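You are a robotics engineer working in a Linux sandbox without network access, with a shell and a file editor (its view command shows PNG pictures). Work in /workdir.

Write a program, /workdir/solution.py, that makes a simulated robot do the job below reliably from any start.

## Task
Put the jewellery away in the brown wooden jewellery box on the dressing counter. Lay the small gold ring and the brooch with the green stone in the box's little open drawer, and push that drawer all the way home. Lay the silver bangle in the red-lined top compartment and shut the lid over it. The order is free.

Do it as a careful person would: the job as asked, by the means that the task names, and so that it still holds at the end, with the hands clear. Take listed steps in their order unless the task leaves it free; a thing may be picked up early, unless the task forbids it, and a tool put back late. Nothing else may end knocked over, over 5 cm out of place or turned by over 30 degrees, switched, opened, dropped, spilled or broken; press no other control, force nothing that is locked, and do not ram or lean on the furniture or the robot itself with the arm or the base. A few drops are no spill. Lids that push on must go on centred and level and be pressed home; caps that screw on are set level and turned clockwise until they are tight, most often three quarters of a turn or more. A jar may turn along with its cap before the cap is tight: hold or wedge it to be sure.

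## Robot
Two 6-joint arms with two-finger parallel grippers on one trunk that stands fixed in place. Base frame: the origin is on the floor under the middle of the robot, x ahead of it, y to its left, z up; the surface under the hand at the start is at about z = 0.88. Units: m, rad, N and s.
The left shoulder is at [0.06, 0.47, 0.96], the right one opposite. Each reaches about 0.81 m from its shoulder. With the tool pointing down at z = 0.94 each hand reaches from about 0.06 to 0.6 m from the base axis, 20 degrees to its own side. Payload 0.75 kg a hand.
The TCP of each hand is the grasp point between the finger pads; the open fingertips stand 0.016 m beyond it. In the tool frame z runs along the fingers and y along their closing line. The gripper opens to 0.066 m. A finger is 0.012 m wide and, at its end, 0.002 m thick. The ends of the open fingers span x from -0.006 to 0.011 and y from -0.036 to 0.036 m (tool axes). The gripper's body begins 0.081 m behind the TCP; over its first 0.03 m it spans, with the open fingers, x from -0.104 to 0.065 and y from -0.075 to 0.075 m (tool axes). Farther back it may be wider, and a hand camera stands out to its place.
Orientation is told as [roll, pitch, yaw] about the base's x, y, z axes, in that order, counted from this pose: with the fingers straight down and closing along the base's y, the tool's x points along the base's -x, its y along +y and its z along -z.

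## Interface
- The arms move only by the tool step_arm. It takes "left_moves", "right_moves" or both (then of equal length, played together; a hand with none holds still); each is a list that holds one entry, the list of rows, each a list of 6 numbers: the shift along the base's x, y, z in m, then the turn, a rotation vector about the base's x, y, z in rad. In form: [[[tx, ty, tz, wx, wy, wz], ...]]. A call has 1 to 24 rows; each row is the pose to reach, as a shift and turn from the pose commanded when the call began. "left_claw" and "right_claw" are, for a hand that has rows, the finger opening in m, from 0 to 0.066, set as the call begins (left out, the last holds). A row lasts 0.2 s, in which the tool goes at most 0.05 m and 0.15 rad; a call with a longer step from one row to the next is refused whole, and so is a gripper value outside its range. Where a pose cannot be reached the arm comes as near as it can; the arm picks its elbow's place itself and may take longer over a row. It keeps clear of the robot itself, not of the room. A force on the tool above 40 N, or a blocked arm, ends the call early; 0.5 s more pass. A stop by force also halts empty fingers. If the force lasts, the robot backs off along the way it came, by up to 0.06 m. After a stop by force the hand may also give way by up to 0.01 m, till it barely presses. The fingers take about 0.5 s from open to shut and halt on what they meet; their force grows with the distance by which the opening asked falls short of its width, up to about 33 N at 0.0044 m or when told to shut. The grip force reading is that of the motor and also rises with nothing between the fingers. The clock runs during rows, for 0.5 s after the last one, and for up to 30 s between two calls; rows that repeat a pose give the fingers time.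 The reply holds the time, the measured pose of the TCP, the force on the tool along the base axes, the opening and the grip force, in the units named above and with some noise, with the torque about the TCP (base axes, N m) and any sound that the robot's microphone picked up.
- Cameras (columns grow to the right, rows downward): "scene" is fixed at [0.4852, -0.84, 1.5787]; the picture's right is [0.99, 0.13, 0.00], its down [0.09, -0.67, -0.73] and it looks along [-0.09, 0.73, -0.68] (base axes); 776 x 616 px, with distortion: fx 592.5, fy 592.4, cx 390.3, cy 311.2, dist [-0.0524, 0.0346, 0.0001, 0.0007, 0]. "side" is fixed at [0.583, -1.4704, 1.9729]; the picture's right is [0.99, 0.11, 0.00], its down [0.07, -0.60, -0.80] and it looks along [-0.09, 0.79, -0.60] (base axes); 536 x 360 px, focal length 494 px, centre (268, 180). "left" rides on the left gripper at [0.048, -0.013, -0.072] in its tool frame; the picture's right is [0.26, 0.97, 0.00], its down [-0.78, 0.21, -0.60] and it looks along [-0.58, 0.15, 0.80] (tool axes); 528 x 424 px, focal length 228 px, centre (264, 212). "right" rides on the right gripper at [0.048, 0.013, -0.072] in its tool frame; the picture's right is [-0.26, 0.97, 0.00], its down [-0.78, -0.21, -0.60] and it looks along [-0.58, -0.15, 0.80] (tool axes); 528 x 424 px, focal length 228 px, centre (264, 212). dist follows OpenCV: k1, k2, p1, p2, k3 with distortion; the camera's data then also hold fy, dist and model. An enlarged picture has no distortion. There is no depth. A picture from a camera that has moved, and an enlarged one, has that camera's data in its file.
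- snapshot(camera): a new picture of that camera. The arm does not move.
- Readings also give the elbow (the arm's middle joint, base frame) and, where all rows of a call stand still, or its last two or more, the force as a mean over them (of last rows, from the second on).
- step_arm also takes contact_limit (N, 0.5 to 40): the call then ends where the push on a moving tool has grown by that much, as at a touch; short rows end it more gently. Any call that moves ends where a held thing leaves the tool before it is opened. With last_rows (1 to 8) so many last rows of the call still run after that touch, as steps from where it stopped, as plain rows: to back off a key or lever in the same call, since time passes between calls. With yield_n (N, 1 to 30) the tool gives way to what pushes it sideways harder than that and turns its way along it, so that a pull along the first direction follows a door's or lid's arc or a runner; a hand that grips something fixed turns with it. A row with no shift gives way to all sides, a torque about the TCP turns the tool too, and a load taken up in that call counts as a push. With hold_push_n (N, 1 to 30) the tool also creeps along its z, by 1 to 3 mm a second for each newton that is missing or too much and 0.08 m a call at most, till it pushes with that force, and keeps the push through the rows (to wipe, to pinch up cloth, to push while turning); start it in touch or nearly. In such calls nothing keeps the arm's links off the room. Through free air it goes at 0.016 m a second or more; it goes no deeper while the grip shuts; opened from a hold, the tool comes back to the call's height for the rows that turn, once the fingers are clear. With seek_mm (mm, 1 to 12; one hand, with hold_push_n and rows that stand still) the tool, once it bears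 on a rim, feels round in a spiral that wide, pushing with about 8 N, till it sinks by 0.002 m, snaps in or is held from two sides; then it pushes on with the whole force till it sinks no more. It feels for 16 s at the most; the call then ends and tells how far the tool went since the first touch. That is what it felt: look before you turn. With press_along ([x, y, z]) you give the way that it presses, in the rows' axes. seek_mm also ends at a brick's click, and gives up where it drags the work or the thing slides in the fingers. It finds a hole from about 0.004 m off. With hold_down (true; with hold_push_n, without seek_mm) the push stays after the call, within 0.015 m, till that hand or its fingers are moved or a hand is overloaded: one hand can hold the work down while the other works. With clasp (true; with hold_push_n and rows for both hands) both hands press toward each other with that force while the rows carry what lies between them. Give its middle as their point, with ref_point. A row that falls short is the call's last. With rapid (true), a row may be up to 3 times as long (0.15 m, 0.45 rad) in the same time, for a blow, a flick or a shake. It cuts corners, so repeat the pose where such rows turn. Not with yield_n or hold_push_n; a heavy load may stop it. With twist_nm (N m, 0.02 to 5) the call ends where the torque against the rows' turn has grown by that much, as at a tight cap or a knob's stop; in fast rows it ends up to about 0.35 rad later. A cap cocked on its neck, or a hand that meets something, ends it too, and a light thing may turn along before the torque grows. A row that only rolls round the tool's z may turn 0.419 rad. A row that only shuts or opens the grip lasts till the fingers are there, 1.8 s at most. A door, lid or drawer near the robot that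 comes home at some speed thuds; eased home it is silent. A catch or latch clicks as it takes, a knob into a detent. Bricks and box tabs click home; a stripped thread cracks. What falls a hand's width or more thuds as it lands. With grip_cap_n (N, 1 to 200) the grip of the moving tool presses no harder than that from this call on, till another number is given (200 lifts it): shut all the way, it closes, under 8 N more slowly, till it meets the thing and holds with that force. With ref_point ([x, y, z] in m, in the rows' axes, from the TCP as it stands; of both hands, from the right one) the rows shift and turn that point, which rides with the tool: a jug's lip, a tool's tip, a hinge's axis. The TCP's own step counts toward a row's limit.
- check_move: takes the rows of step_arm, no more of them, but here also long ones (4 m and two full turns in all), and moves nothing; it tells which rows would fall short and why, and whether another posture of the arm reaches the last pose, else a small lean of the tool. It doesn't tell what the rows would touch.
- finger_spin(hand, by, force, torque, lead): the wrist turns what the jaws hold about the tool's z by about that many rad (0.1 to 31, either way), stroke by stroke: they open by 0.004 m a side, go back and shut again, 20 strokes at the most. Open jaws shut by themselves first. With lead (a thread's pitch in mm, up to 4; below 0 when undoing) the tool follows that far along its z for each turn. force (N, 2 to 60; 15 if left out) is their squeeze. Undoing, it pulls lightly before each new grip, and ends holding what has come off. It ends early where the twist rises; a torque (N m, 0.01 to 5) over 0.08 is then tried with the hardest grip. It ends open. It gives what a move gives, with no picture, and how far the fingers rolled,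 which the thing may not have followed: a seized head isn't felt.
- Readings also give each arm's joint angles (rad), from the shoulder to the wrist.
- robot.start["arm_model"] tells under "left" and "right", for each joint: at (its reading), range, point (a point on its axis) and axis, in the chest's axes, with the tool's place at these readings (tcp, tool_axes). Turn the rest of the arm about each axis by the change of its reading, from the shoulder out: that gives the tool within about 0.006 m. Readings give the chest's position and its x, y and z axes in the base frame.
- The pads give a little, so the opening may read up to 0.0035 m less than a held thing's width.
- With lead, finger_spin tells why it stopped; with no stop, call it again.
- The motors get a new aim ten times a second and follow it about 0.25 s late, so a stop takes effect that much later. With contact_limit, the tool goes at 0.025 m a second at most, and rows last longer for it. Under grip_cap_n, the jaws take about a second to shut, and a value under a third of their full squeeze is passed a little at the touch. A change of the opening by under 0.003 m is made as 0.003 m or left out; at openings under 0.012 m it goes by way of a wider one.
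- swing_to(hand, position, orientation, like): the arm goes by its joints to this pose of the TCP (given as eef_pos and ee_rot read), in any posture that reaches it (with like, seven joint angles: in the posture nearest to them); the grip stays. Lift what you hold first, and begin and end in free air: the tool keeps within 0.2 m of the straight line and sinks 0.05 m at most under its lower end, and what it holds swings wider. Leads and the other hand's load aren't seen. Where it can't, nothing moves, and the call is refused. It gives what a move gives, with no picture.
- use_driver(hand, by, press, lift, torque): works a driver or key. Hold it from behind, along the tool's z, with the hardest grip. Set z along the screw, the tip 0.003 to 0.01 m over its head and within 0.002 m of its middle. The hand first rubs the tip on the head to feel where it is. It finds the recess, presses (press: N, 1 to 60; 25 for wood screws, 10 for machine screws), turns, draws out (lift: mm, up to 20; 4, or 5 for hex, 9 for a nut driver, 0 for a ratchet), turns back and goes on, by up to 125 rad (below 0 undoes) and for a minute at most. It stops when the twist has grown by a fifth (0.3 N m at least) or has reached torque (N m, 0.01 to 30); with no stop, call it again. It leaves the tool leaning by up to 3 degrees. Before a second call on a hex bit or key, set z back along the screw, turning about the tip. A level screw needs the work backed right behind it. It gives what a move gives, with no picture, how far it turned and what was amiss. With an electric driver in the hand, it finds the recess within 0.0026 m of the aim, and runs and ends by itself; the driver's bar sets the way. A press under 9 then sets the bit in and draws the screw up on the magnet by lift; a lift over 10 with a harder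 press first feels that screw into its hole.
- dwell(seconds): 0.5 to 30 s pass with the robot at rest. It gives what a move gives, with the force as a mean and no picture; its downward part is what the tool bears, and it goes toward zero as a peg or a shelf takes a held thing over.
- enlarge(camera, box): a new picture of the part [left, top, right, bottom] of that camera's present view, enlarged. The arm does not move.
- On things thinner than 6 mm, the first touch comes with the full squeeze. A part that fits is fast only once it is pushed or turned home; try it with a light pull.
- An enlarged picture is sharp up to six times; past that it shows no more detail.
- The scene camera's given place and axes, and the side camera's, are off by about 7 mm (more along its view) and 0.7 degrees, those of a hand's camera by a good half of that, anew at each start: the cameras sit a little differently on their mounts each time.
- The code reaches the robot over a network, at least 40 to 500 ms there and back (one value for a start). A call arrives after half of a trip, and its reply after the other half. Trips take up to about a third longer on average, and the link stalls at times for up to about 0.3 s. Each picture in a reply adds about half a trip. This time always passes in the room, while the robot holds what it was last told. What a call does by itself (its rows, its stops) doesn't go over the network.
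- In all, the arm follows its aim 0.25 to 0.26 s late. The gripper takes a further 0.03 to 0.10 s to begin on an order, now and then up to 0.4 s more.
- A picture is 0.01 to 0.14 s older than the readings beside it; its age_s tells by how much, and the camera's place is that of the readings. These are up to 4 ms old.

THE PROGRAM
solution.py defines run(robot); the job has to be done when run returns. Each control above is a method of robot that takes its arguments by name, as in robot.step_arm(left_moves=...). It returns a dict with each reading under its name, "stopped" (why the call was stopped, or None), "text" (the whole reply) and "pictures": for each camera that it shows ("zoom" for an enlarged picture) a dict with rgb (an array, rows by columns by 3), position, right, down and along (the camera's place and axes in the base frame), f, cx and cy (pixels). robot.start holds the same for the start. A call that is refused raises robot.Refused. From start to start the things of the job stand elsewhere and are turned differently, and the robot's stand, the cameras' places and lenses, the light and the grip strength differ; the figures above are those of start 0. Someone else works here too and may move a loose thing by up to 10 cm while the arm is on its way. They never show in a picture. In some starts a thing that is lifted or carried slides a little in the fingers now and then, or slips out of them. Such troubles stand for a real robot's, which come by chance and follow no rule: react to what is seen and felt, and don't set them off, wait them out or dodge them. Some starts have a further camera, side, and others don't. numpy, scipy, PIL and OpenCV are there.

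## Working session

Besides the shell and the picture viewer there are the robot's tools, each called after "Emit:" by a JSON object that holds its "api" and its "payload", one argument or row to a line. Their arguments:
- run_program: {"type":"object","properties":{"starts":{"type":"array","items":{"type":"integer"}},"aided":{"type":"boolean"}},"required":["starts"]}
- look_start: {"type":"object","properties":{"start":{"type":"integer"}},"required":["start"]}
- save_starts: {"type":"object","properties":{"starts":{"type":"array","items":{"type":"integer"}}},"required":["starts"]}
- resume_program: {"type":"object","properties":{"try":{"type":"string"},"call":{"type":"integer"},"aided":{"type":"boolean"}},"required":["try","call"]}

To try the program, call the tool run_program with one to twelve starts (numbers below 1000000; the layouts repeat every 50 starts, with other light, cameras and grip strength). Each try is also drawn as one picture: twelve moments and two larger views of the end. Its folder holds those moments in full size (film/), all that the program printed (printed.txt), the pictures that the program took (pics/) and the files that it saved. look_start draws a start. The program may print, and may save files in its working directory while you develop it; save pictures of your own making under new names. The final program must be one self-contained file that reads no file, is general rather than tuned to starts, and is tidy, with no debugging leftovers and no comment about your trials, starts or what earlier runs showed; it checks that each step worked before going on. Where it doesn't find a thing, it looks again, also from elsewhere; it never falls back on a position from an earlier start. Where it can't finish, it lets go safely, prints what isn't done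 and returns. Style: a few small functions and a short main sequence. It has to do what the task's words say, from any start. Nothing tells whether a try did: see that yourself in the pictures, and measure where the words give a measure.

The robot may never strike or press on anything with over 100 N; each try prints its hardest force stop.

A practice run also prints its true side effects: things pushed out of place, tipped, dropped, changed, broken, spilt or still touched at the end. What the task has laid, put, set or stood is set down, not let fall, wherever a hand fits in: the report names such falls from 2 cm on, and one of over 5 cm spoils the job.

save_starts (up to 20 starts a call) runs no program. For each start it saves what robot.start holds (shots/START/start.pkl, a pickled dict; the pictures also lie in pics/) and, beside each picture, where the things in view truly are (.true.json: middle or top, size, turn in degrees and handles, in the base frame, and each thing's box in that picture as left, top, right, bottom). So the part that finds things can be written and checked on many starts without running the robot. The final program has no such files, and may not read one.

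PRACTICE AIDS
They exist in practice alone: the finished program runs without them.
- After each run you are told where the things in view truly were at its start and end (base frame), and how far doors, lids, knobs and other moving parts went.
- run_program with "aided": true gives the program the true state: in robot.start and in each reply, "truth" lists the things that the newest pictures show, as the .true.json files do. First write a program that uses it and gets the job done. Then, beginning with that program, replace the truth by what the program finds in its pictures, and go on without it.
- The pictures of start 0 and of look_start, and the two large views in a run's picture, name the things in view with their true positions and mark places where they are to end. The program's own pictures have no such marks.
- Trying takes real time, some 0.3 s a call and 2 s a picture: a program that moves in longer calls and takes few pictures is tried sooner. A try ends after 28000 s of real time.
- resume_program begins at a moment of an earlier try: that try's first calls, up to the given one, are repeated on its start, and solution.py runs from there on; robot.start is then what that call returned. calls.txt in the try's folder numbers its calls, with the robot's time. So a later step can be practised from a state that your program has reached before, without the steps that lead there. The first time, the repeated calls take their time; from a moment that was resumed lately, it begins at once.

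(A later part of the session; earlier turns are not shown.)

```bash
cd /workdir; ls; cat build.sh; sh build.sh; wc -l sol.py; diff devsol.py solution.py && echo same
```

```text
__pycache__
boxfit0.py
build.sh
data
data_runs.pk
data_shots.pk
det.py
det2.py
det3.py
det4.py
dev.py
devsol.py
drops.py
dropsol.py
ds.py
ds2.py
dsum.py
dv.py
e1.py
e2.py
e3.py
e4.py
e5.py
e6.py
e7.py
e8.py
e9.py
ed.py
exp.py
kn.py
m.py
mont.py
o1.txt
o2.txt
pc.py
pics
resume.txt
runs
shots
sol.py
solution.py
src
src_v1
src_v2
src_v3
src_v4
src_v5
src_v6
src_v7
src_v8
src_v9
start0
summ.py
t1.py
t10.py
t11.py
t12.py
t13.py
t14.py
t15.py
t16.py
t17.py
t18.py
t19.py
t2.py
t20.py
t21.py
t22.py
t23.py
t24.py
t25.py
t26.py
t27.py
t28.py
t29.py
t3.py
t30.py
t31.py
t32.py
t33.py
t34.py
t35.py
t36.py
t37.py
t38.py
t39.py
t4.py
t40.py
t41.py
t42.py
t43.py
t44.py
t45.py
t46.py
t47.py
t48.py
t49.py
t5.py
t50.py
t51.py
t52.py
t53.py
t54.py
t55.py
t56.py
t57.py
t58.py
t59.py
t6.py
t60.py
t61.py
t62.py
t63.py
t64.py
t65.py
t66.py
t67.py
t68.py
t7.py
t8.py
t9.py
tracer.py
v
vis0.py
xlib.py
cat src/[0-9]*.py > sol.py
1649 sol.py
same
```

Emit:
{"api": "run_program", "payload": {
  "starts": [1068,858,1324,1375,1426,1477,1528,1579,1630,1681,1732,1783],
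  "aided": true
}}

```text
start 1068: the program ran to its end; ended at 425 s after 278 calls; force stops 0; side effects: none; picture: runs/034_start1068/film.png
truly, at the start (base frame, m): ring middle [0.575, -0.195, 0.887], turned 180.0 degrees; jewel box drawer top [0.248, 0.173, 0.891], turned -95.0 degrees; brooch middle [0.552, -0.157, 0.887], turned -160.0 degrees; jewellery box drawer middle [0.248, 0.173, 0.895], slid to 0.06 (shut 0.0, open 0.06); bangle middle [0.56, -0.26, 0.888], turned -180.0 degrees; jewel box top [0.312, 0.167, 0.919], turned -95.0 degrees; jewellery box lid middle [0.36, 0.163, 1.0], turned to 85.0 degrees (shut 0.0, open 85.0); jewellery box middle [0.312, 0.167, 0.914], turned -95.0 degrees; toothpaste pump pump middle [0.565, -0.627, 1.027], slid to -0.0 (shut 0.0, open 0.012); wax pot middle [0.565, 0.23, 0.908], turned -90.0 degrees; rinse bowl middle [0.568, -0.445, 0.91], turned -180.0 degrees; gel brush middle [0.522, 0.02, 0.888], turned -178.0 degrees; toothpaste pump middle [0.57, -0.63, 0.943], turned -120.0 degrees; nail tip card middle [0.568, 0.06, 0.885], turned -90.0 degrees; wax warmer dial middle [0.622, 0.23, 0.91], turned to 0.0 degrees (shut 0.0, open 120.0); night guard middle [0.582, -0.555, 0.885], turned -100.0 degrees
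truly, at the end (base frame, m): ring middle [0.291, 0.149, 0.894], turned -129.0 degrees; jewel box drawer top [0.308, 0.167, 0.891], turned -95.0 degrees; brooch middle [0.298, 0.196, 0.894], turned -113.0 degrees; jewellery box drawer middle [0.308, 0.167, 0.895], slid to 0.0 (shut 0.0, open 0.06); bangle middle [0.313, 0.14, 0.923], turned -162.0 degrees; jewel box top [0.312, 0.167, 0.919], turned -95.0 degrees; jewellery box lid middle [0.309, 0.167, 0.953], turned to -0.0 degrees (shut 0.0, open 85.0); toothpaste pump pump middle [0.565, -0.627, 1.027], slid to -0.0 (shut 0.0, open 0.012)
truly, parts that move: jewellery box drawer slides from 0 (shut) to 60 (open) mm: 60 at the start, -0 to 60 on the way, 0 at the end; jewellery box lid turns from 0 (shut) to 85 (open) degrees: 85 at the start, -0 to 85 on the way, -0 at the end; toothpaste pump pump slides from 0 (shut) to 12 (open) mm: -0 at the start, -0 to -0 on the way, -0 at the end; wax warmer dial turns from 0 (shut) to 120 (open) degrees: 0 at the start, 0 to 0 on the way, 0 at the end; wax warmer lid turns from 0 (shut) to 105 (open) degrees: -0 at the start, -0 to -0 on the way, -0 at the end; ultrasonic start button slides from 0 (shut) to 3 (open) mm: -0 at the start, -0 to -0 on the way, -0 at the end; ultrasonic cleaner lid turns from 0 (shut) to 105 (open) degrees: -0 at the start, -0 to -0 on the way, -0 at the end; nail lamp button slides from 0 (shut) to 3 (open) mm: -0 at the start, -0 to -0 on the way, -0 at the end
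The jewellery is put away.

start 858: the program ran to its end; ended at 366 s after 189 calls; force stops 0; side effects: none; picture: runs/034_start858/film.png
truly, at the start (base frame, m): ring middle [0.525, -0.345, 0.887], turned 180.0 degrees; jewel box drawer top [0.229, 0.055, 0.891], turned -100.0 degrees; brooch middle [0.502, -0.307, 0.887], turned -160.0 degrees; jewellery box drawer middle [0.228, 0.056, 0.895], slid to 0.06 (shut 0.0, open 0.06); bangle middle [0.51, -0.41, 0.888], turned 180.0 degrees; jewel box top [0.292, 0.044, 0.919], turned -100.0 degrees; jewellery box lid middle [0.339, 0.035, 1.0], turned to 85.0 degrees (shut 0.0, open 85.0); jewellery box middle [0.292, 0.044, 0.914], turned -100.0 degrees; wax pot middle [0.515, 0.08, 0.908], turned -90.0 degrees; gel brush middle [0.472, -0.13, 0.888], turned -178.0 degrees; wax warmer dial middle [0.572, 0.08, 0.91], turned to 0.0 degrees (shut 0.0, open 120.0); nail gel pot middle [0.54, -0.185, 0.891], turned 180.0 degrees; nail tip card middle [0.518, -0.09, 0.885], turned -90.0 degrees; trinket dish middle [0.51, -0.365, 0.887], turned -90.0 degrees; face cloth middle [0.515, 0.27, 0.886], its own corners [[0.562, 0.371, 0.883], [0.56, 0.369, 0.889], [0.553, 0.173, 0.889], [0.558, 0.172, 0.883]], 54% lying open; wax warmer lid middle [0.662, 0.08, 1.004], turned to -0.0 degrees (shut 0.0, open 105.0)
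truly, at the end (base frame, m): ring middle [0.279, 0.058, 0.894], turned -157.0 degrees; brooch middle [0.269, 0.015, 0.894], turned 139.0 degrees; jewellery box drawer middle [0.288, 0.045, 0.895], slid to 0.0 (shut 0.0, open 0.06); bangle middle [0.291, 0.02, 0.923], turned -150.0 degrees; jewel box top [0.292, 0.044, 0.919], turned -100.0 degrees; jewellery box lid middle [0.289, 0.044, 0.953], turned to -0.0 degrees (shut 0.0, open 85.0); toothpaste pump pump middle [0.515, -0.777, 1.027], slid to -0.0 (shut 0.0, open 0.012); rinse bowl middle [0.518, -0.595, 0.91], turned 180.0 degrees; heated roller middle [0.52, 0.51, 0.91], turned 180.0 degrees; toothpaste pump middle [0.52, -0.78, 0.943], turned -120.0 degrees; night guard middle [0.532, -0.706, 0.885], turned -100.0 degrees
truly, parts that move: jewellery box drawer slides from 0 (shut) to 60 (open) mm: 60 at the start, -0 to 60 on the way, 0 at the end; jewellery box lid turns from 0 (shut) to 85 (open) degrees: 85 at the start, -0 to 85 on the way, -0 at the end; wax warmer dial turns from 0 (shut) to 120 (open) degrees: 0 at the start, 0 to 0 on the way, 0 at the end; wax warmer lid turns from 0 (shut) to 105 (open) degrees: -0 at the start, -0 to -0 on the way, -0 at the end; toothpaste pump pump slides from 0 (shut) to 12 (open) mm: -0 at the start, -0 to -0 on the way, -0 at the end; ultrasonic start button slides from 0 (shut) to 3 (open) mm: -0 at the start, -0 to -0 on the way, -0 at the end; ultrasonic cleaner lid turns from 0 (shut) to 105 (open) degrees: -0 at the start, -0 to -0 on the way, -0 at the end; nail lamp button slides from 0 (shut) to 3 (open) mm: -0 at the start, -0 to -0 on the way, -0 at the end
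The jewellery is put away.

start 1324: the program ran to its end; ended at 415 s after 261 calls; force stops 0; side effects: none; picture: runs/034_start1324/film.png
truly, at the start (base frame, m): ring middle [0.525, -0.395, 0.887], turned 180.0 degrees; jewel box drawer top [0.327, 0.033, 0.891], turned 57.0 degrees; brooch middle [0.502, -0.357, 0.887], turned -160.0 degrees; jewellery box drawer middle [0.327, 0.033, 0.895], slid to 0.06 (shut 0.0, open 0.06); bangle middle [0.51, -0.46, 0.888], turned 180.0 degrees; jewel box top [0.273, 0.068, 0.919], turned 57.0 degrees; jewellery box lid middle [0.233, 0.094, 1.0], turned to 85.0 degrees (shut 0.0, open 85.0); gel brush middle [0.472, -0.18, 0.888], turned -178.0 degrees; heated roller middle [0.52, 0.46, 0.91], turned 180.0 degrees; nail tip card middle [0.518, -0.14, 0.885], turned -90.0 degrees; nail gel pot middle [0.54, -0.235, 0.891], turned 180.0 degrees; jewellery box middle [0.273, 0.068, 0.914], turned 57.0 degrees; heated roller middle [0.623, 0.467, 0.95], turned 180.0 degrees; straightener arm middle [0.585, 0.59, 0.926], turned to -0.0 degrees (shut 0.0, open 8.0); heated roller middle [0.623, 0.415, 0.95], turned 180.0 degrees; heated roller middle [0.623, 0.363, 0.95], turned 180.0 degrees
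truly, at the end (base frame, m): ring middle [0.301, 0.075, 0.894], turned -92.0 degrees; jewel box drawer top [0.277, 0.066, 0.891], turned 57.0 degrees; brooch middle [0.272, 0.034, 0.894], turned 167.0 degrees; jewellery box drawer middle [0.277, 0.065, 0.895], slid to 0.0 (shut 0.0, open 0.06); bangle middle [0.27, 0.07, 0.923], turned -71.0 degrees; jewel box top [0.273, 0.068, 0.919], turned 57.0 degrees; jewellery box lid middle [0.276, 0.066, 0.953], turned to -0.0 degrees (shut 0.0, open 85.0); rinse bowl middle [0.518, -0.645, 0.91], turned 180.0 degrees; toothpaste pump pump middle [0.515, -0.827, 1.027], slid to -0.0 (shut 0.0, open 0.012); heated roller middle [0.52, 0.46, 0.91], turned 180.0 degrees; hair dryer filter grille middle [0.51, 0.762, 0.924], turned to -0.0 degrees (shut 0.0, open 110.0)
truly, parts that move: jewellery box drawer slides from 0 (shut) to 60 (open) mm: 60 at the start, -0 to 60 on the way, 0 at the end; jewellery box lid turns from 0 (shut) to 85 (open) degrees: 85 at the start, -0 to 85 on the way, -0 at the end; straightener arm turns from 0 (shut) to 8 (open) degrees: -0 at the start, -0 to -0 on the way, -0 at the end; heated roller set lid turns from 0 (shut) to 95 (open) degrees: -0 at the start, -0 to -0 on the way, -0 at the end; hair dryer filter grille turns from 0 (shut) to 110 (open) degrees: -0 at the start, -0 to -0 on the way, -0 at the end; toothpaste pump pump slides from 0 (shut) to 12 (open) mm: -0 at the start, -0 to -0 on the way, -0 at the end; wax warmer dial turns from 0 (shut) to 120 (open) degrees: 0 at the start, 0 to 0 on the way, 0 at the end; wax warmer lid turns from 0 (shut) to 105 (open) degrees: -0 at the start, -0 to -0 on the way, -0 at the end
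Trouble: the right arm was stopped: stopped in row 4 (right hand): the held thing left the tool; the commanded pose is now the measured one.
Trouble: the fingers missed the brooch.
The jewellery is put away.

start 1375: the program ran to its end; ended at 374 s after 252 calls; force stops 0; side effects: none; picture: runs/034_start1375/film.png
truly, at the start (base frame, m): ring middle [0.575, -0.295, 0.887], turned 180.0 degrees; jewel box drawer top [0.295, 0.133, 0.891], turned -54.0 degrees; brooch middle [0.552, -0.257, 0.887], turned -160.0 degrees; jewellery box drawer middle [0.295, 0.133, 0.895], slid to 0.06 (shut 0.0, open 0.06); bangle middle [0.56, -0.36, 0.888], turned 180.0 degrees; jewel box top [0.347, 0.171, 0.919], turned -54.0 degrees; jewellery box lid middle [0.386, 0.199, 1.0], turned to 85.0 degrees (shut 0.0, open 85.0); jewellery box middle [0.347, 0.171, 0.914], turned -54.0 degrees; toothpaste pump pump middle [0.565, -0.727, 1.027], slid to -0.0 (shut 0.0, open 0.012); toothpaste pump middle [0.57, -0.73, 0.943], turned -120.0 degrees; wax pot middle [0.565, 0.13, 0.908], turned -90.0 degrees; rinse bowl middle [0.568, -0.545, 0.91], turned 180.0 degrees; night guard middle [0.582, -0.656, 0.885], turned -100.0 degrees; gel brush middle [0.522, -0.08, 0.888], turned -178.0 degrees; wax warmer dial middle [0.622, 0.13, 0.91], turned to 0.0 degrees (shut 0.0, open 120.0); nail tip card middle [0.568, -0.04, 0.885], turned -90.0 degrees
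truly, at the end (base frame, m): ring middle [0.323, 0.177, 0.894], turned -155.0 degrees; brooch middle [0.346, 0.137, 0.894], turned -73.0 degrees; jewellery box drawer middle [0.344, 0.169, 0.895], slid to 0.0 (shut 0.0, open 0.06); bangle middle [0.361, 0.155, 0.923], turned -91.0 degrees; jewel box top [0.348, 0.172, 0.919], turned -54.0 degrees; jewellery box lid middle [0.345, 0.17, 0.953], turned to -0.0 degrees (shut 0.0, open 85.0); heated roller middle [0.57, 0.56, 0.91], turned 180.0 degrees
truly, parts that move: jewellery box drawer slides from 0 (shut) to 60 (open) mm: 60 at the start, -0 to 60 on the way, 0 at the end; jewellery box lid turns from 0 (shut) to 85 (open) degrees: 85 at the start, -0 to 85 on the way, -0 at the end; toothpaste pump pump slides from 0 (shut) to 12 (open) mm: -0 at the start, -0 to -0 on the way, -0 at the end; wax warmer dial turns from 0 (shut) to 120 (open) degrees: 0 at the start, 0 to 0 on the way, 0 at the end; wax warmer lid turns from 0 (shut) to 105 (open) degrees: -0 at the start, -0 to -0 on the way, -0 at the end; ultrasonic start button slides from 0 (shut) to 3 (open) mm: -0 at the start, -0 to -0 on the way, -0 at the end; ultrasonic cleaner lid turns from 0 (shut) to 105 (open) degrees: -0 at the start, -0 to -0 on the way, -0 at the end; water flosser dial turns from 0 (shut) to 120 (open) degrees: 0 at the start, 0 to 0 on the way, 0 at the end
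The jewellery is put away.

start 1426: the program ran to its end; ended at 280 s after 166 calls; force stops 0; side effects: none; picture: runs/034_start1426/film.png
truly, at the start (base frame, m): ring middle [0.525, -0.345, 0.887], turned 180.0 degrees; jewel box drawer top [0.26, -0.058, 0.891], turned -80.0 degrees; brooch middle [0.502, -0.307, 0.887], turned -160.0 degrees; jewellery box drawer middle [0.259, -0.058, 0.895], slid to 0.06 (shut 0.0, open 0.06); bangle middle [0.51, -0.41, 0.888], turned 180.0 degrees; jewel box top [0.323, -0.047, 0.919], turned -80.0 degrees; jewellery box lid middle [0.37, -0.039, 1.0], turned to 85.0 degrees (shut 0.0, open 85.0); heated roller middle [0.52, 0.51, 0.91], turned 180.0 degrees; trinket dish middle [0.51, -0.365, 0.887], turned -90.0 degrees; gel brush middle [0.472, -0.13, 0.888], turned -178.0 degrees; heated roller set switch middle [0.574, 0.501, 0.9], slid to -0.0 (shut 0.0, open 0.012); ultrasonic start button middle [0.583, -0.385, 0.918], slid to -0.0 (shut 0.0, open 0.003); jewellery box middle [0.323, -0.047, 0.914], turned -80.0 degrees; heated roller middle [0.623, 0.465, 0.95], turned 180.0 degrees; heated roller middle [0.623, 0.517, 0.95], turned 180.0 degrees; heated roller middle [0.623, 0.413, 0.95], turned 180.0 degrees
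truly, at the end (base frame, m): ring middle [0.307, -0.069, 0.894], turned -140.0 degrees; jewel box drawer top [0.32, -0.048, 0.891], turned -80.0 degrees; brooch middle [0.305, -0.022, 0.894], turned 159.0 degrees; jewellery box drawer middle [0.319, -0.048, 0.895], slid to 0.0 (shut 0.0, open 0.06); bangle middle [0.334, -0.071, 0.923], turned -134.0 degrees; jewel box top [0.324, -0.047, 0.919], turned -80.0 degrees; jewellery box lid middle [0.321, -0.048, 0.953], turned to -0.0 degrees (shut 0.0, open 85.0); rinse bowl middle [0.518, -0.595, 0.91], turned 180.0 degrees; toothpaste pump pump middle [0.515, -0.777, 1.027], slid to -0.0 (shut 0.0, open 0.012); heated roller middle [0.52, 0.51, 0.91], turned 180.0 degrees; toothpaste pump middle [0.52, -0.78, 0.943], turned -120.0 degrees
truly, parts that move: jewellery box drawer slides from 0 (shut) to 60 (open) mm: 60 at the start, -0 to 60 on the way, 0 at the end; jewellery box lid turns from 0 (shut) to 85 (open) degrees: 85 at the start, -0 to 85 on the way, -0 at the end; heated roller set switch slides from 0 (shut) to 12 (open) mm: -0 at the start, -0 to -0 on the way, -0 at the end; ultrasonic start button slides from 0 (shut) to 3 (open) mm: -0 at the start, -0 to -0 on the way, -0 at the end; heated roller set lid turns from 0 (shut) to 95 (open) degrees: -0 at the start, -0 to -0 on the way, -0 at the end; straightener arm turns from 0 (shut) to 8 (open) degrees: -0 at the start, -0 to -0 on the way, -0 at the end; toothpaste pump pump slides from 0 (shut) to 12 (open) mm: -0 at the start, -0 to -0 on the way, -0 at the end; wax warmer dial turns from 0 (shut) to 120 (open) degrees: 0 at the start, 0 to 0 on the way, 0 at the end
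The jewellery is put away.

start 1477: the program ran to its end; ended at 347 s after 222 calls; force stops 0; side effects: none; picture: runs/034_start1477/film.png
truly, at the start (base frame, m): ring middle [0.525, -0.345, 0.887], turned 180.0 degrees; jewel box drawer top [0.284, 0.117, 0.891], turned -111.0 degrees; brooch middle [0.502, -0.307, 0.887], turned -160.0 degrees; jewellery box drawer middle [0.284, 0.117, 0.895], slid to 0.06 (shut 0.0, open 0.06); bangle middle [0.51, -0.41, 0.888], turned 180.0 degrees; jewel box top [0.344, 0.094, 0.919], turned -111.0 degrees; jewellery box lid middle [0.389, 0.076, 1.0], turned to 85.0 degrees (shut 0.0, open 85.0); jewellery box middle [0.344, 0.094, 0.914], turned -111.0 degrees; heated roller middle [0.52, 0.51, 0.91], turned 180.0 degrees; gel brush middle [0.472, -0.13, 0.888], turned -178.0 degrees; nail tip card middle [0.518, -0.09, 0.885], turned -90.0 degrees; heated roller set switch middle [0.574, 0.501, 0.9], slid to -0.0 (shut 0.0, open 0.012); heated roller middle [0.623, 0.465, 0.95], turned 180.0 degrees; heated roller middle [0.623, 0.517, 0.95], turned 180.0 degrees; nail gel pot middle [0.54, -0.185, 0.891], turned 180.0 degrees; heated roller middle [0.623, 0.413, 0.95], turned 180.0 degrees
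truly, at the end (base frame, m): ring middle [0.322, 0.084, 0.894], turned -173.0 degrees; jewel box drawer top [0.34, 0.095, 0.891], turned -111.0 degrees; brooch middle [0.335, 0.128, 0.894], turned -75.0 degrees; jewellery box drawer middle [0.34, 0.096, 0.895], slid to 0.0 (shut 0.0, open 0.06); bangle middle [0.333, 0.072, 0.923], turned -138.0 degrees; jewel box top [0.344, 0.094, 0.919], turned -111.0 degrees; jewellery box lid middle [0.341, 0.095, 0.953], turned to -0.0 degrees (shut 0.0, open 85.0); toothpaste pump pump middle [0.515, -0.777, 1.027], slid to -0.0 (shut 0.0, open 0.012); rinse bowl middle [0.518, -0.595, 0.91], turned 180.0 degrees; toothpaste pump middle [0.52, -0.78, 0.943], turned -120.0 degrees
truly, parts that move: jewellery box drawer slides from 0 (shut) to 60 (open) mm: 60 at the start, -0 to 60 on the way, 0 at the end; jewellery box lid turns from 0 (shut) to 85 (open) degrees: 85 at the start, -0 to 85 on the way, -0 at the end; heated roller set switch slides from 0 (shut) to 12 (open) mm: -0 at the start, -0 to -0 on the way, -0 at the end; heated roller set lid turns from 0 (shut) to 95 (open) degrees: -0 at the start, -0 to -0 on the way, -0 at the end; straightener arm turns from 0 (shut) to 8 (open) degrees: -0 at the start, -0 to -0 on the way, -0 at the end; toothpaste pump pump slides from 0 (shut) to 12 (open) mm: -0 at the start, -0 to -0 on the way, -0 at the end; wax warmer dial turns from 0 (shut) to 120 (open) degrees: 0 at the start, 0 to 0 on the way, 0 at the end; facial steamer switch slides from 0 (shut) to 12 (open) mm: 0 at the start, 0 to 0 on the way, 0 at the end
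The jewellery is put away.

start 1528: the program ran to its end; ended at 408 s after 293 calls; force stops 0; side effects: none; picture: runs/034_start1528/film.png
truly, at the start (base frame, m): ring middle [0.525, -0.245, 0.887], turned 180.0 degrees; jewel box drawer top [0.346, 0.245, 0.891], turned 107.0 degrees; brooch middle [0.502, -0.207, 0.887], turned -160.0 degrees; jewellery box drawer middle [0.347, 0.245, 0.895], slid to 0.06 (shut 0.0, open 0.06); bangle middle [0.51, -0.31, 0.888], turned -180.0 degrees; jewel box top [0.285, 0.227, 0.919], turned 107.0 degrees; jewellery box lid middle [0.239, 0.213, 1.0], turned to 85.0 degrees (shut 0.0, open 85.0); jewellery box middle [0.285, 0.227, 0.914], turned 107.0 degrees; toothpaste pump pump middle [0.515, -0.677, 1.027], slid to -0.0 (shut 0.0, open 0.012); rinse bowl middle [0.518, -0.495, 0.91], turned -180.0 degrees; wax pot middle [0.515, 0.18, 0.908], turned -90.0 degrees; wax warmer dial middle [0.572, 0.18, 0.91], turned to 0.0 degrees (shut 0.0, open 120.0); toothpaste pump middle [0.52, -0.68, 0.943], turned -120.0 degrees; face cloth middle [0.514, 0.37, 0.886], its own corners [[0.561, 0.471, 0.883], [0.56, 0.47, 0.889], [0.552, 0.273, 0.889], [0.558, 0.272, 0.883]], 54% lying open; night guard middle [0.532, -0.605, 0.885], turned -100.0 degrees; trinket dish middle [0.51, -0.265, 0.887], turned -90.0 degrees
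truly, at the end (base frame, m): ring middle [0.289, 0.25, 0.894], turned -95.0 degrees; brooch middle [0.302, 0.204, 0.894], turned -134.0 degrees; jewellery box drawer middle [0.287, 0.229, 0.895], slid to 0.0 (shut 0.0, open 0.06); bangle middle [0.286, 0.201, 0.923], turned -114.0 degrees; jewel box top [0.282, 0.227, 0.919], turned 108.0 degrees; jewellery box lid middle [0.285, 0.228, 0.953], turned to -0.0 degrees (shut 0.0, open 85.0); toothpaste pump pump middle [0.515, -0.677, 1.027], slid to -0.0 (shut 0.0, open 0.012); toothpaste pump middle [0.52, -0.68, 0.943], turned -120.0 degrees; heated roller middle [0.52, 0.61, 0.91], turned -180.0 degrees; rinse bowl middle [0.518, -0.495, 0.91], turned -180.0 degrees; jewellery box middle [0.282, 0.227, 0.914], turned 108.0 degrees; night guard middle [0.532, -0.605, 0.885], turned -100.0 degrees
truly, parts that move: jewellery box drawer slides from 0 (shut) to 60 (open) mm: 60 at the start, -0 to 60 on the way, 0 at the end; jewellery box lid turns from 0 (shut) to 85 (open) degrees: 85 at the start, -0 to 85 on the way, -0 at the end; toothpaste pump pump slides from 0 (shut) to 12 (open) mm: -0 at the start, -0 to -0 on the way, -0 at the end; wax warmer dial turns from 0 (shut) to 120 (open) degrees: 0 at the start, 0 to 0 on the way, 0 at the end; wax warmer lid turns from 0 (shut) to 105 (open) degrees: -0 at the start, -0 to -0 on the way, -0 at the end; facial steamer switch slides from 0 (shut) to 12 (open) mm: 0 at the start, 0 to 0 on the way, 0 at the end; nail lamp button slides from 0 (shut) to 3 (open) mm: -0 at the start, -0 to -0 on the way, -0 at the end; ultrasonic start button slides from 0 (shut) to 3 (open) mm: -0 at the start, -0 to -0 on the way, -0 at the end
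The jewellery is put away.

start 1579: the program ran to its end; ended at 511 s after 266 calls; force stops 0; side effects: none; picture: runs/034_start1579/film.png
truly, at the start (base frame, m): ring middle [0.525, -0.145, 0.887], turned 180.0 degrees; jewel box drawer top [0.274, 0.175, 0.891], turned -128.0 degrees; brooch middle [0.502, -0.107, 0.887], turned -160.0 degrees; jewellery box drawer middle [0.273, 0.176, 0.895], slid to 0.06 (shut 0.0, open 0.06); bangle middle [0.51, -0.21, 0.888], turned 180.0 degrees; jewel box top [0.324, 0.136, 0.919], turned -128.0 degrees; jewellery box lid middle [0.362, 0.106, 1.0], turned to 85.0 degrees (shut 0.0, open 85.0); jewellery box middle [0.324, 0.136, 0.914], turned -128.0 degrees; gel brush middle [0.472, 0.07, 0.888], turned -178.0 degrees; wax pot middle [0.515, 0.28, 0.908], turned -90.0 degrees; nail tip card middle [0.518, 0.11, 0.885], turned -90.0 degrees; trinket dish middle [0.51, -0.165, 0.887], turned -90.0 degrees; nail gel pot middle [0.54, 0.015, 0.891], turned 180.0 degrees; ultrasonic start button middle [0.583, -0.185, 0.918], slid to -0.0 (shut 0.0, open 0.003); wax warmer lid middle [0.662, 0.28, 1.004], turned to -0.0 degrees (shut 0.0, open 105.0); nail lamp button middle [0.64, 0.03, 0.969], slid to -0.0 (shut 0.0, open 0.003)
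truly, at the end (base frame, m): ring middle [0.29, 0.123, 0.894], turned -125.0 degrees; jewel box drawer top [0.321, 0.138, 0.891], turned -128.0 degrees; brooch middle [0.332, 0.168, 0.894], turned -130.0 degrees; jewellery box drawer middle [0.32, 0.139, 0.895], slid to 0.0 (shut 0.0, open 0.06); bangle middle [0.311, 0.116, 0.923], turned -126.0 degrees; jewel box top [0.324, 0.136, 0.919], turned -128.0 degrees; jewellery box lid middle [0.322, 0.138, 0.953], turned to -0.0 degrees (shut 0.0, open 85.0); toothpaste pump pump middle [0.515, -0.577, 1.027], slid to -0.0 (shut 0.0, open 0.012); toothpaste pump middle [0.52, -0.58, 0.943], turned -120.0 degrees; face cloth middle [0.515, 0.47, 0.886], its own corners [[0.562, 0.571, 0.883], [0.56, 0.569, 0.889], [0.553, 0.373, 0.889], [0.558, 0.372, 0.883]], 54% lying open; night guard middle [0.532, -0.506, 0.885], turned -100.0 degrees
truly, parts that move: jewellery box drawer slides from 0 (shut) to 60 (open) mm: 60 at the start, -0 to 60 on the way, 0 at the end; jewellery box lid turns from 0 (shut) to 85 (open) degrees: 85 at the start, -0 to 85 on the way, -0 at the end; ultrasonic start button slides from 0 (shut) to 3 (open) mm: -0 at the start, -0 to -0 on the way, -0 at the end; wax warmer lid turns from 0 (shut) to 105 (open) degrees: -0 at the start, -0 to -0 on the way, -0 at the end; nail lamp button slides from 0 (shut) to 3 (open) mm: -0 at the start, -0 to -0 on the way, -0 at the end; toothpaste pump pump slides from 0 (shut) to 12 (open) mm: -0 at the start, -0 to -0 on the way, -0 at the end; wax warmer dial turns from 0 (shut) to 120 (open) degrees: 0 at the start, 0 to 0 on the way, 0 at the end; ultrasonic cleaner lid turns from 0 (shut) to 105 (open) degrees: -0 at the start, -0 to -0 on the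 way, -0 at the end
The jewellery is put away.

start 1630: the program ran to its end; ended at 441 s after 282 calls; force stops 0; side effects: none; picture: runs/034_start1630/film.png
truly, at the start (base frame, m): ring middle [0.575, -0.195, 0.887], turned 180.0 degrees; jewel box drawer top [0.35, 0.181, 0.891], turned -156.0 degrees; brooch middle [0.552, -0.157, 0.887], turned -160.0 degrees; jewellery box drawer middle [0.349, 0.182, 0.895], slid to 0.06 (shut 0.0, open 0.06); bangle middle [0.56, -0.26, 0.888], turned -180.0 degrees; jewel box top [0.376, 0.123, 0.919], turned -156.0 degrees; jewellery box lid middle [0.396, 0.079, 1.0], turned to 85.0 degrees (shut 0.0, open 85.0); jewellery box middle [0.376, 0.123, 0.914], turned -156.0 degrees; wax pot middle [0.565, 0.23, 0.908], turned -90.0 degrees; gel brush middle [0.522, 0.02, 0.888], turned -178.0 degrees; nail tip card middle [0.568, 0.06, 0.885], turned -90.0 degrees; wax warmer dial middle [0.622, 0.23, 0.91], turned to 0.0 degrees (shut 0.0, open 120.0); nail gel pot middle [0.59, -0.035, 0.891], turned 180.0 degrees; trinket dish middle [0.56, -0.215, 0.887], turned -90.0 degrees; wax warmer lid middle [0.712, 0.23, 1.004], turned to -0.0 degrees (shut 0.0, open 105.0); face cloth middle [0.564, 0.42, 0.886], its own corners [[0.611, 0.521, 0.883], [0.61, 0.52, 0.889], [0.602, 0.323, 0.889], [0.608, 0.322, 0.883]], 54% lying open
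truly, at the end (base frame, m): ring middle [0.353, 0.127, 0.894], turned -173.0 degrees; brooch middle [0.395, 0.151, 0.894], turned -169.0 degrees; jewellery box drawer middle [0.374, 0.127, 0.895], slid to 0.0 (shut 0.0, open 0.06); bangle middle [0.359, 0.11, 0.923], turned -158.0 degrees; jewel box top [0.376, 0.123, 0.919], turned -156.0 degrees; jewellery box lid middle [0.375, 0.126, 0.953], turned to -0.0 degrees (shut 0.0, open 85.0); toothpaste pump pump middle [0.565, -0.627, 1.027], slid to -0.0 (shut 0.0, open 0.012)
truly, parts that move: jewellery box drawer slides from 0 (shut) to 60 (open) mm: 60 at the start, -0 to 60 on the way, 0 at the end; jewellery box lid turns from 0 (shut) to 85 (open) degrees: 85 at the start, -0 to 85 on the way, -0 at the end; wax warmer dial turns from 0 (shut) to 120 (open) degrees: 0 at the start, 0 to 0 on the way, 0 at the end; wax warmer lid turns from 0 (shut) to 105 (open) degrees: -0 at the start, -0 to -0 on the way, -0 at the end; toothpaste pump pump slides from 0 (shut) to 12 (open) mm: -0 at the start, -0 to -0 on the way, -0 at the end; nail lamp button slides from 0 (shut) to 3 (open) mm: -0 at the start, -0 to -0 on the way, -0 at the end; ultrasonic start button slides from 0 (shut) to 3 (open) mm: -0 at the start, -0 to -0 on the way, -0 at the end; ultrasonic cleaner lid turns from 0 (shut) to 105 (open) degrees: -0 at the start, -0 to -0 on the way, -0 at the end
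The jewellery is put away.

start 1681: the program ran to its end; ended at 499 s after 335 calls; force stops 0; side effects: none; picture: runs/034_start1681/film.png
truly, at the start (base frame, m): ring middle [0.525, -0.145, 0.887], turned 180.0 degrees; jewel box drawer top [0.4, 0.145, 0.891], turned 78.0 degrees; brooch middle [0.502, -0.107, 0.887], turned -160.0 degrees; jewellery box drawer middle [0.4, 0.145, 0.895], slid to 0.06 (shut 0.0, open 0.06); bangle middle [0.51, -0.21, 0.888], turned -180.0 degrees; jewel box top [0.337, 0.158, 0.919], turned 78.0 degrees; jewellery box lid middle [0.29, 0.168, 1.0], turned to 85.0 degrees (shut 0.0, open 85.0); jewellery box middle [0.337, 0.158, 0.914], turned 78.0 degrees; toothpaste pump pump middle [0.515, -0.577, 1.027], slid to -0.0 (shut 0.0, open 0.012); toothpaste pump middle [0.52, -0.58, 0.943], turned -120.0 degrees; wax pot middle [0.515, 0.28, 0.908], turned -90.0 degrees; rinse bowl middle [0.518, -0.395, 0.91], turned -180.0 degrees; gel brush middle [0.472, 0.07, 0.888], turned -178.0 degrees; nail tip card middle [0.518, 0.11, 0.885], turned -90.0 degrees; night guard middle [0.532, -0.505, 0.885], turned -100.0 degrees; wax warmer dial middle [0.572, 0.28, 0.91], turned to 0.0 degrees (shut 0.0, open 120.0)
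truly, at the end (base frame, m): ring middle [0.343, 0.139, 0.894], turned -122.0 degrees; jewel box drawer top [0.337, 0.159, 0.891], turned 79.0 degrees; brooch middle [0.355, 0.185, 0.894], turned -97.0 degrees; jewellery box drawer middle [0.338, 0.159, 0.895], slid to 0.0 (shut 0.0, open 0.06); bangle middle [0.327, 0.134, 0.923], turned 175.0 degrees; jewel box top [0.333, 0.16, 0.919], turned 79.0 degrees; jewellery box lid middle [0.336, 0.159, 0.953], turned to -0.0 degrees (shut 0.0, open 85.0); toothpaste pump pump middle [0.515, -0.577, 1.027], slid to -0.0 (shut 0.0, open 0.012); toothpaste pump middle [0.52, -0.58, 0.943], turned -120.0 degrees; heated roller middle [0.52, 0.71, 0.91], turned -180.0 degrees; face cloth middle [0.514, 0.47, 0.886], its own corners [[0.561, 0.571, 0.883], [0.56, 0.57, 0.889], [0.552, 0.373, 0.889], [0.558, 0.372, 0.883]], 54% lying open
truly, parts that move: jewellery box drawer slides from 0 (shut) to 60 (open) mm: 60 at the start, -0 to 60 on the way, 0 at the end; jewellery box lid turns from 0 (shut) to 85 (open) degrees: 85 at the start, -0 to 85 on the way, -0 at the end; toothpaste pump pump slides from 0 (shut) to 12 (open) mm: -0 at the start, -0 to -0 on the way, -0 at the end; wax warmer dial turns from 0 (shut) to 120 (open) degrees: 0 at the start, 0 to 0 on the way, 0 at the end; wax warmer lid turns from 0 (shut) to 105 (open) degrees: -0 at the start, -0 to -0 on the way, -0 at the end; nail lamp button slides from 0 (shut) to 3 (open) mm: -0 at the start, -0 to -0 on the way, -0 at the end; ultrasonic start button slides from 0 (shut) to 3 (open) mm: -0 at the start, -0 to -0 on the way, -0 at the end; ultrasonic cleaner lid turns from 0 (shut) to 105 (open) degrees: -0 at the start, -0 to -0 on the way,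 -0 at the end
Trouble: the drawer or the lid is not home.
The jewellery is put away.

start 1732: the program ran to its end; ended at 524 s after 283 calls; force stops 0; side effects: none; picture: runs/034_start1732/film.png
truly, at the start (base frame, m): ring middle [0.525, -0.145, 0.887], turned 180.0 degrees; jewel box drawer top [0.412, 0.17, 0.891], turned 57.0 degrees; brooch middle [0.502, -0.107, 0.887], turned -160.0 degrees; jewellery box drawer middle [0.412, 0.17, 0.895], slid to 0.06 (shut 0.0, open 0.06); bangle middle [0.51, -0.21, 0.888], turned -180.0 degrees; jewel box top [0.358, 0.205, 0.919], turned 57.0 degrees; jewellery box lid middle [0.318, 0.231, 1.0], turned to 85.0 degrees (shut 0.0, open 85.0); jewellery box middle [0.358, 0.205, 0.914], turned 57.0 degrees; toothpaste pump pump middle [0.515, -0.577, 1.027], slid to -0.0 (shut 0.0, open 0.012); toothpaste pump middle [0.52, -0.58, 0.943], turned -120.0 degrees; gel brush middle [0.472, 0.07, 0.888], turned -178.0 degrees; rinse bowl middle [0.518, -0.395, 0.91], turned -180.0 degrees; wax pot middle [0.515, 0.28, 0.908], turned -90.0 degrees; nail tip card middle [0.518, 0.11, 0.885], turned -90.0 degrees; night guard middle [0.532, -0.505, 0.885], turned -100.0 degrees; wax warmer dial middle [0.572, 0.28, 0.91], turned to 0.0 degrees (shut 0.0, open 120.0)
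truly, at the end (base frame, m): ring middle [0.385, 0.212, 0.894], turned -176.0 degrees; jewel box drawer top [0.361, 0.203, 0.891], turned 57.0 degrees; brooch middle [0.353, 0.174, 0.894], turned 16.0 degrees; jewellery box drawer middle [0.362, 0.203, 0.895], slid to 0.0 (shut 0.0, open 0.06); bangle middle [0.34, 0.187, 0.923], turned 140.0 degrees; jewel box top [0.358, 0.205, 0.919], turned 57.0 degrees; jewellery box lid middle [0.361, 0.204, 0.953], turned to -0.0 degrees (shut 0.0, open 85.0); toothpaste pump pump middle [0.515, -0.577, 1.027], slid to -0.0 (shut 0.0, open 0.012); toothpaste pump middle [0.52, -0.58, 0.943], turned -120.0 degrees; heated roller middle [0.52, 0.71, 0.91], turned -180.0 degrees; night guard middle [0.532, -0.505, 0.885], turned -100.0 degrees; face cloth middle [0.514, 0.47, 0.886], its own corners [[0.561, 0.571, 0.883], [0.56, 0.57, 0.889], [0.552, 0.373, 0.889], [0.558, 0.372, 0.883]], 54% lying open; rinse bowl middle [0.518, -0.395, 0.91], turned -180.0 degrees
truly, parts that move: jewellery box drawer slides from 0 (shut) to 60 (open) mm: 60 at the start, -0 to 60 on the way, 0 at the end; jewellery box lid turns from 0 (shut) to 85 (open) degrees: 85 at the start, -0 to 85 on the way, -0 at the end; toothpaste pump pump slides from 0 (shut) to 12 (open) mm: -0 at the start, -0 to -0 on the way, -0 at the end; wax warmer dial turns from 0 (shut) to 120 (open) degrees: 0 at the start, 0 to 0 on the way, 0 at the end; wax warmer lid turns from 0 (shut) to 105 (open) degrees: -0 at the start, -0 to -0 on the way, -0 at the end; nail lamp button slides from 0 (shut) to 3 (open) mm: -0 at the start, -0 to -0 on the way, -0 at the end; ultrasonic start button slides from 0 (shut) to 3 (open) mm: -0 at the start, -0 to -0 on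 the way, -0 at the end; ultrasonic cleaner lid turns from 0 (shut) to 105 (open) degrees: -0 at the start, -0 to -0 on the way, -0 at the end
Trouble: the brooch is not where it was.
The jewellery is put away.

start 1783: the program ran to its end; ended at 286 s after 171 calls; force stops 0; side effects: none; picture: runs/034_start1783/film.png
truly, at the start (base frame, m): ring middle [0.525, -0.345, 0.887], turned 180.0 degrees; jewel box drawer top [0.264, 0.03, 0.892], turned -27.0 degrees; brooch middle [0.502, -0.307, 0.887], turned -160.0 degrees; jewellery box drawer middle [0.263, 0.03, 0.895], slid to 0.06 (shut 0.0, open 0.06); bangle middle [0.51, -0.41, 0.888], turned -180.0 degrees; jewel box top [0.293, 0.087, 0.919], turned -27.0 degrees; jewellery box lid middle [0.315, 0.129, 1.0], turned to 85.0 degrees (shut 0.0, open 85.0); heated roller middle [0.52, 0.51, 0.91], turned -180.0 degrees; gel brush middle [0.472, -0.13, 0.888], turned -178.0 degrees; heated roller set switch middle [0.574, 0.501, 0.9], slid to -0.0 (shut 0.0, open 0.012); nail gel pot middle [0.54, -0.185, 0.891], turned 180.0 degrees; heated roller middle [0.623, 0.465, 0.95], turned 180.0 degrees; heated roller middle [0.623, 0.517, 0.95], turned 180.0 degrees; heated roller middle [0.623, 0.413, 0.95], turned 180.0 degrees; trinket dish middle [0.51, -0.365, 0.887], turned -90.0 degrees; nail tip card middle [0.518, -0.09, 0.885], turned -90.0 degrees
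truly, at the end (base frame, m): ring middle [0.268, 0.084, 0.894], turned -121.0 degrees; brooch middle [0.312, 0.06, 0.894], turned -159.0 degrees; jewellery box drawer middle [0.291, 0.083, 0.895], slid to 0.0 (shut 0.0, open 0.06); bangle middle [0.318, 0.077, 0.923], turned -106.0 degrees; jewel box top [0.293, 0.087, 0.919], turned -28.0 degrees; jewellery box lid middle [0.292, 0.084, 0.953], turned to -0.0 degrees (shut 0.0, open 85.0); rinse bowl middle [0.518, -0.595, 0.91], turned -180.0 degrees; heated roller middle [0.52, 0.51, 0.91], turned -180.0 degrees; toothpaste pump middle [0.52, -0.78, 0.943], turned -120.0 degrees
truly, parts that move: jewellery box drawer slides from 0 (shut) to 60 (open) mm: 60 at the start, -0 to 60 on the way, 0 at the end; jewellery box lid turns from 0 (shut) to 85 (open) degrees: 85 at the start, -0 to 85 on the way, -0 at the end; heated roller set switch slides from 0 (shut) to 12 (open) mm: -0 at the start, -0 to -0 on the way, -0 at the end; heated roller set lid turns from 0 (shut) to 95 (open) degrees: -0 at the start, -0 to -0 on the way, -0 at the end; straightener arm turns from 0 (shut) to 8 (open) degrees: -0 at the start, -0 to -0 on the way, -0 at the end; wax warmer dial turns from 0 (shut) to 120 (open) degrees: 0 at the start, 0 to 0 on the way, 0 at the end; nail lamp button slides from 0 (shut) to 3 (open) mm: -0 at the start, -0 to -0 on the way, -0 at the end; wax warmer lid turns from 0 (shut) to 105 (open) degrees: -0 at the start, -0 to -0 on the way, -0 at the end
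The jewellery is put away.
```

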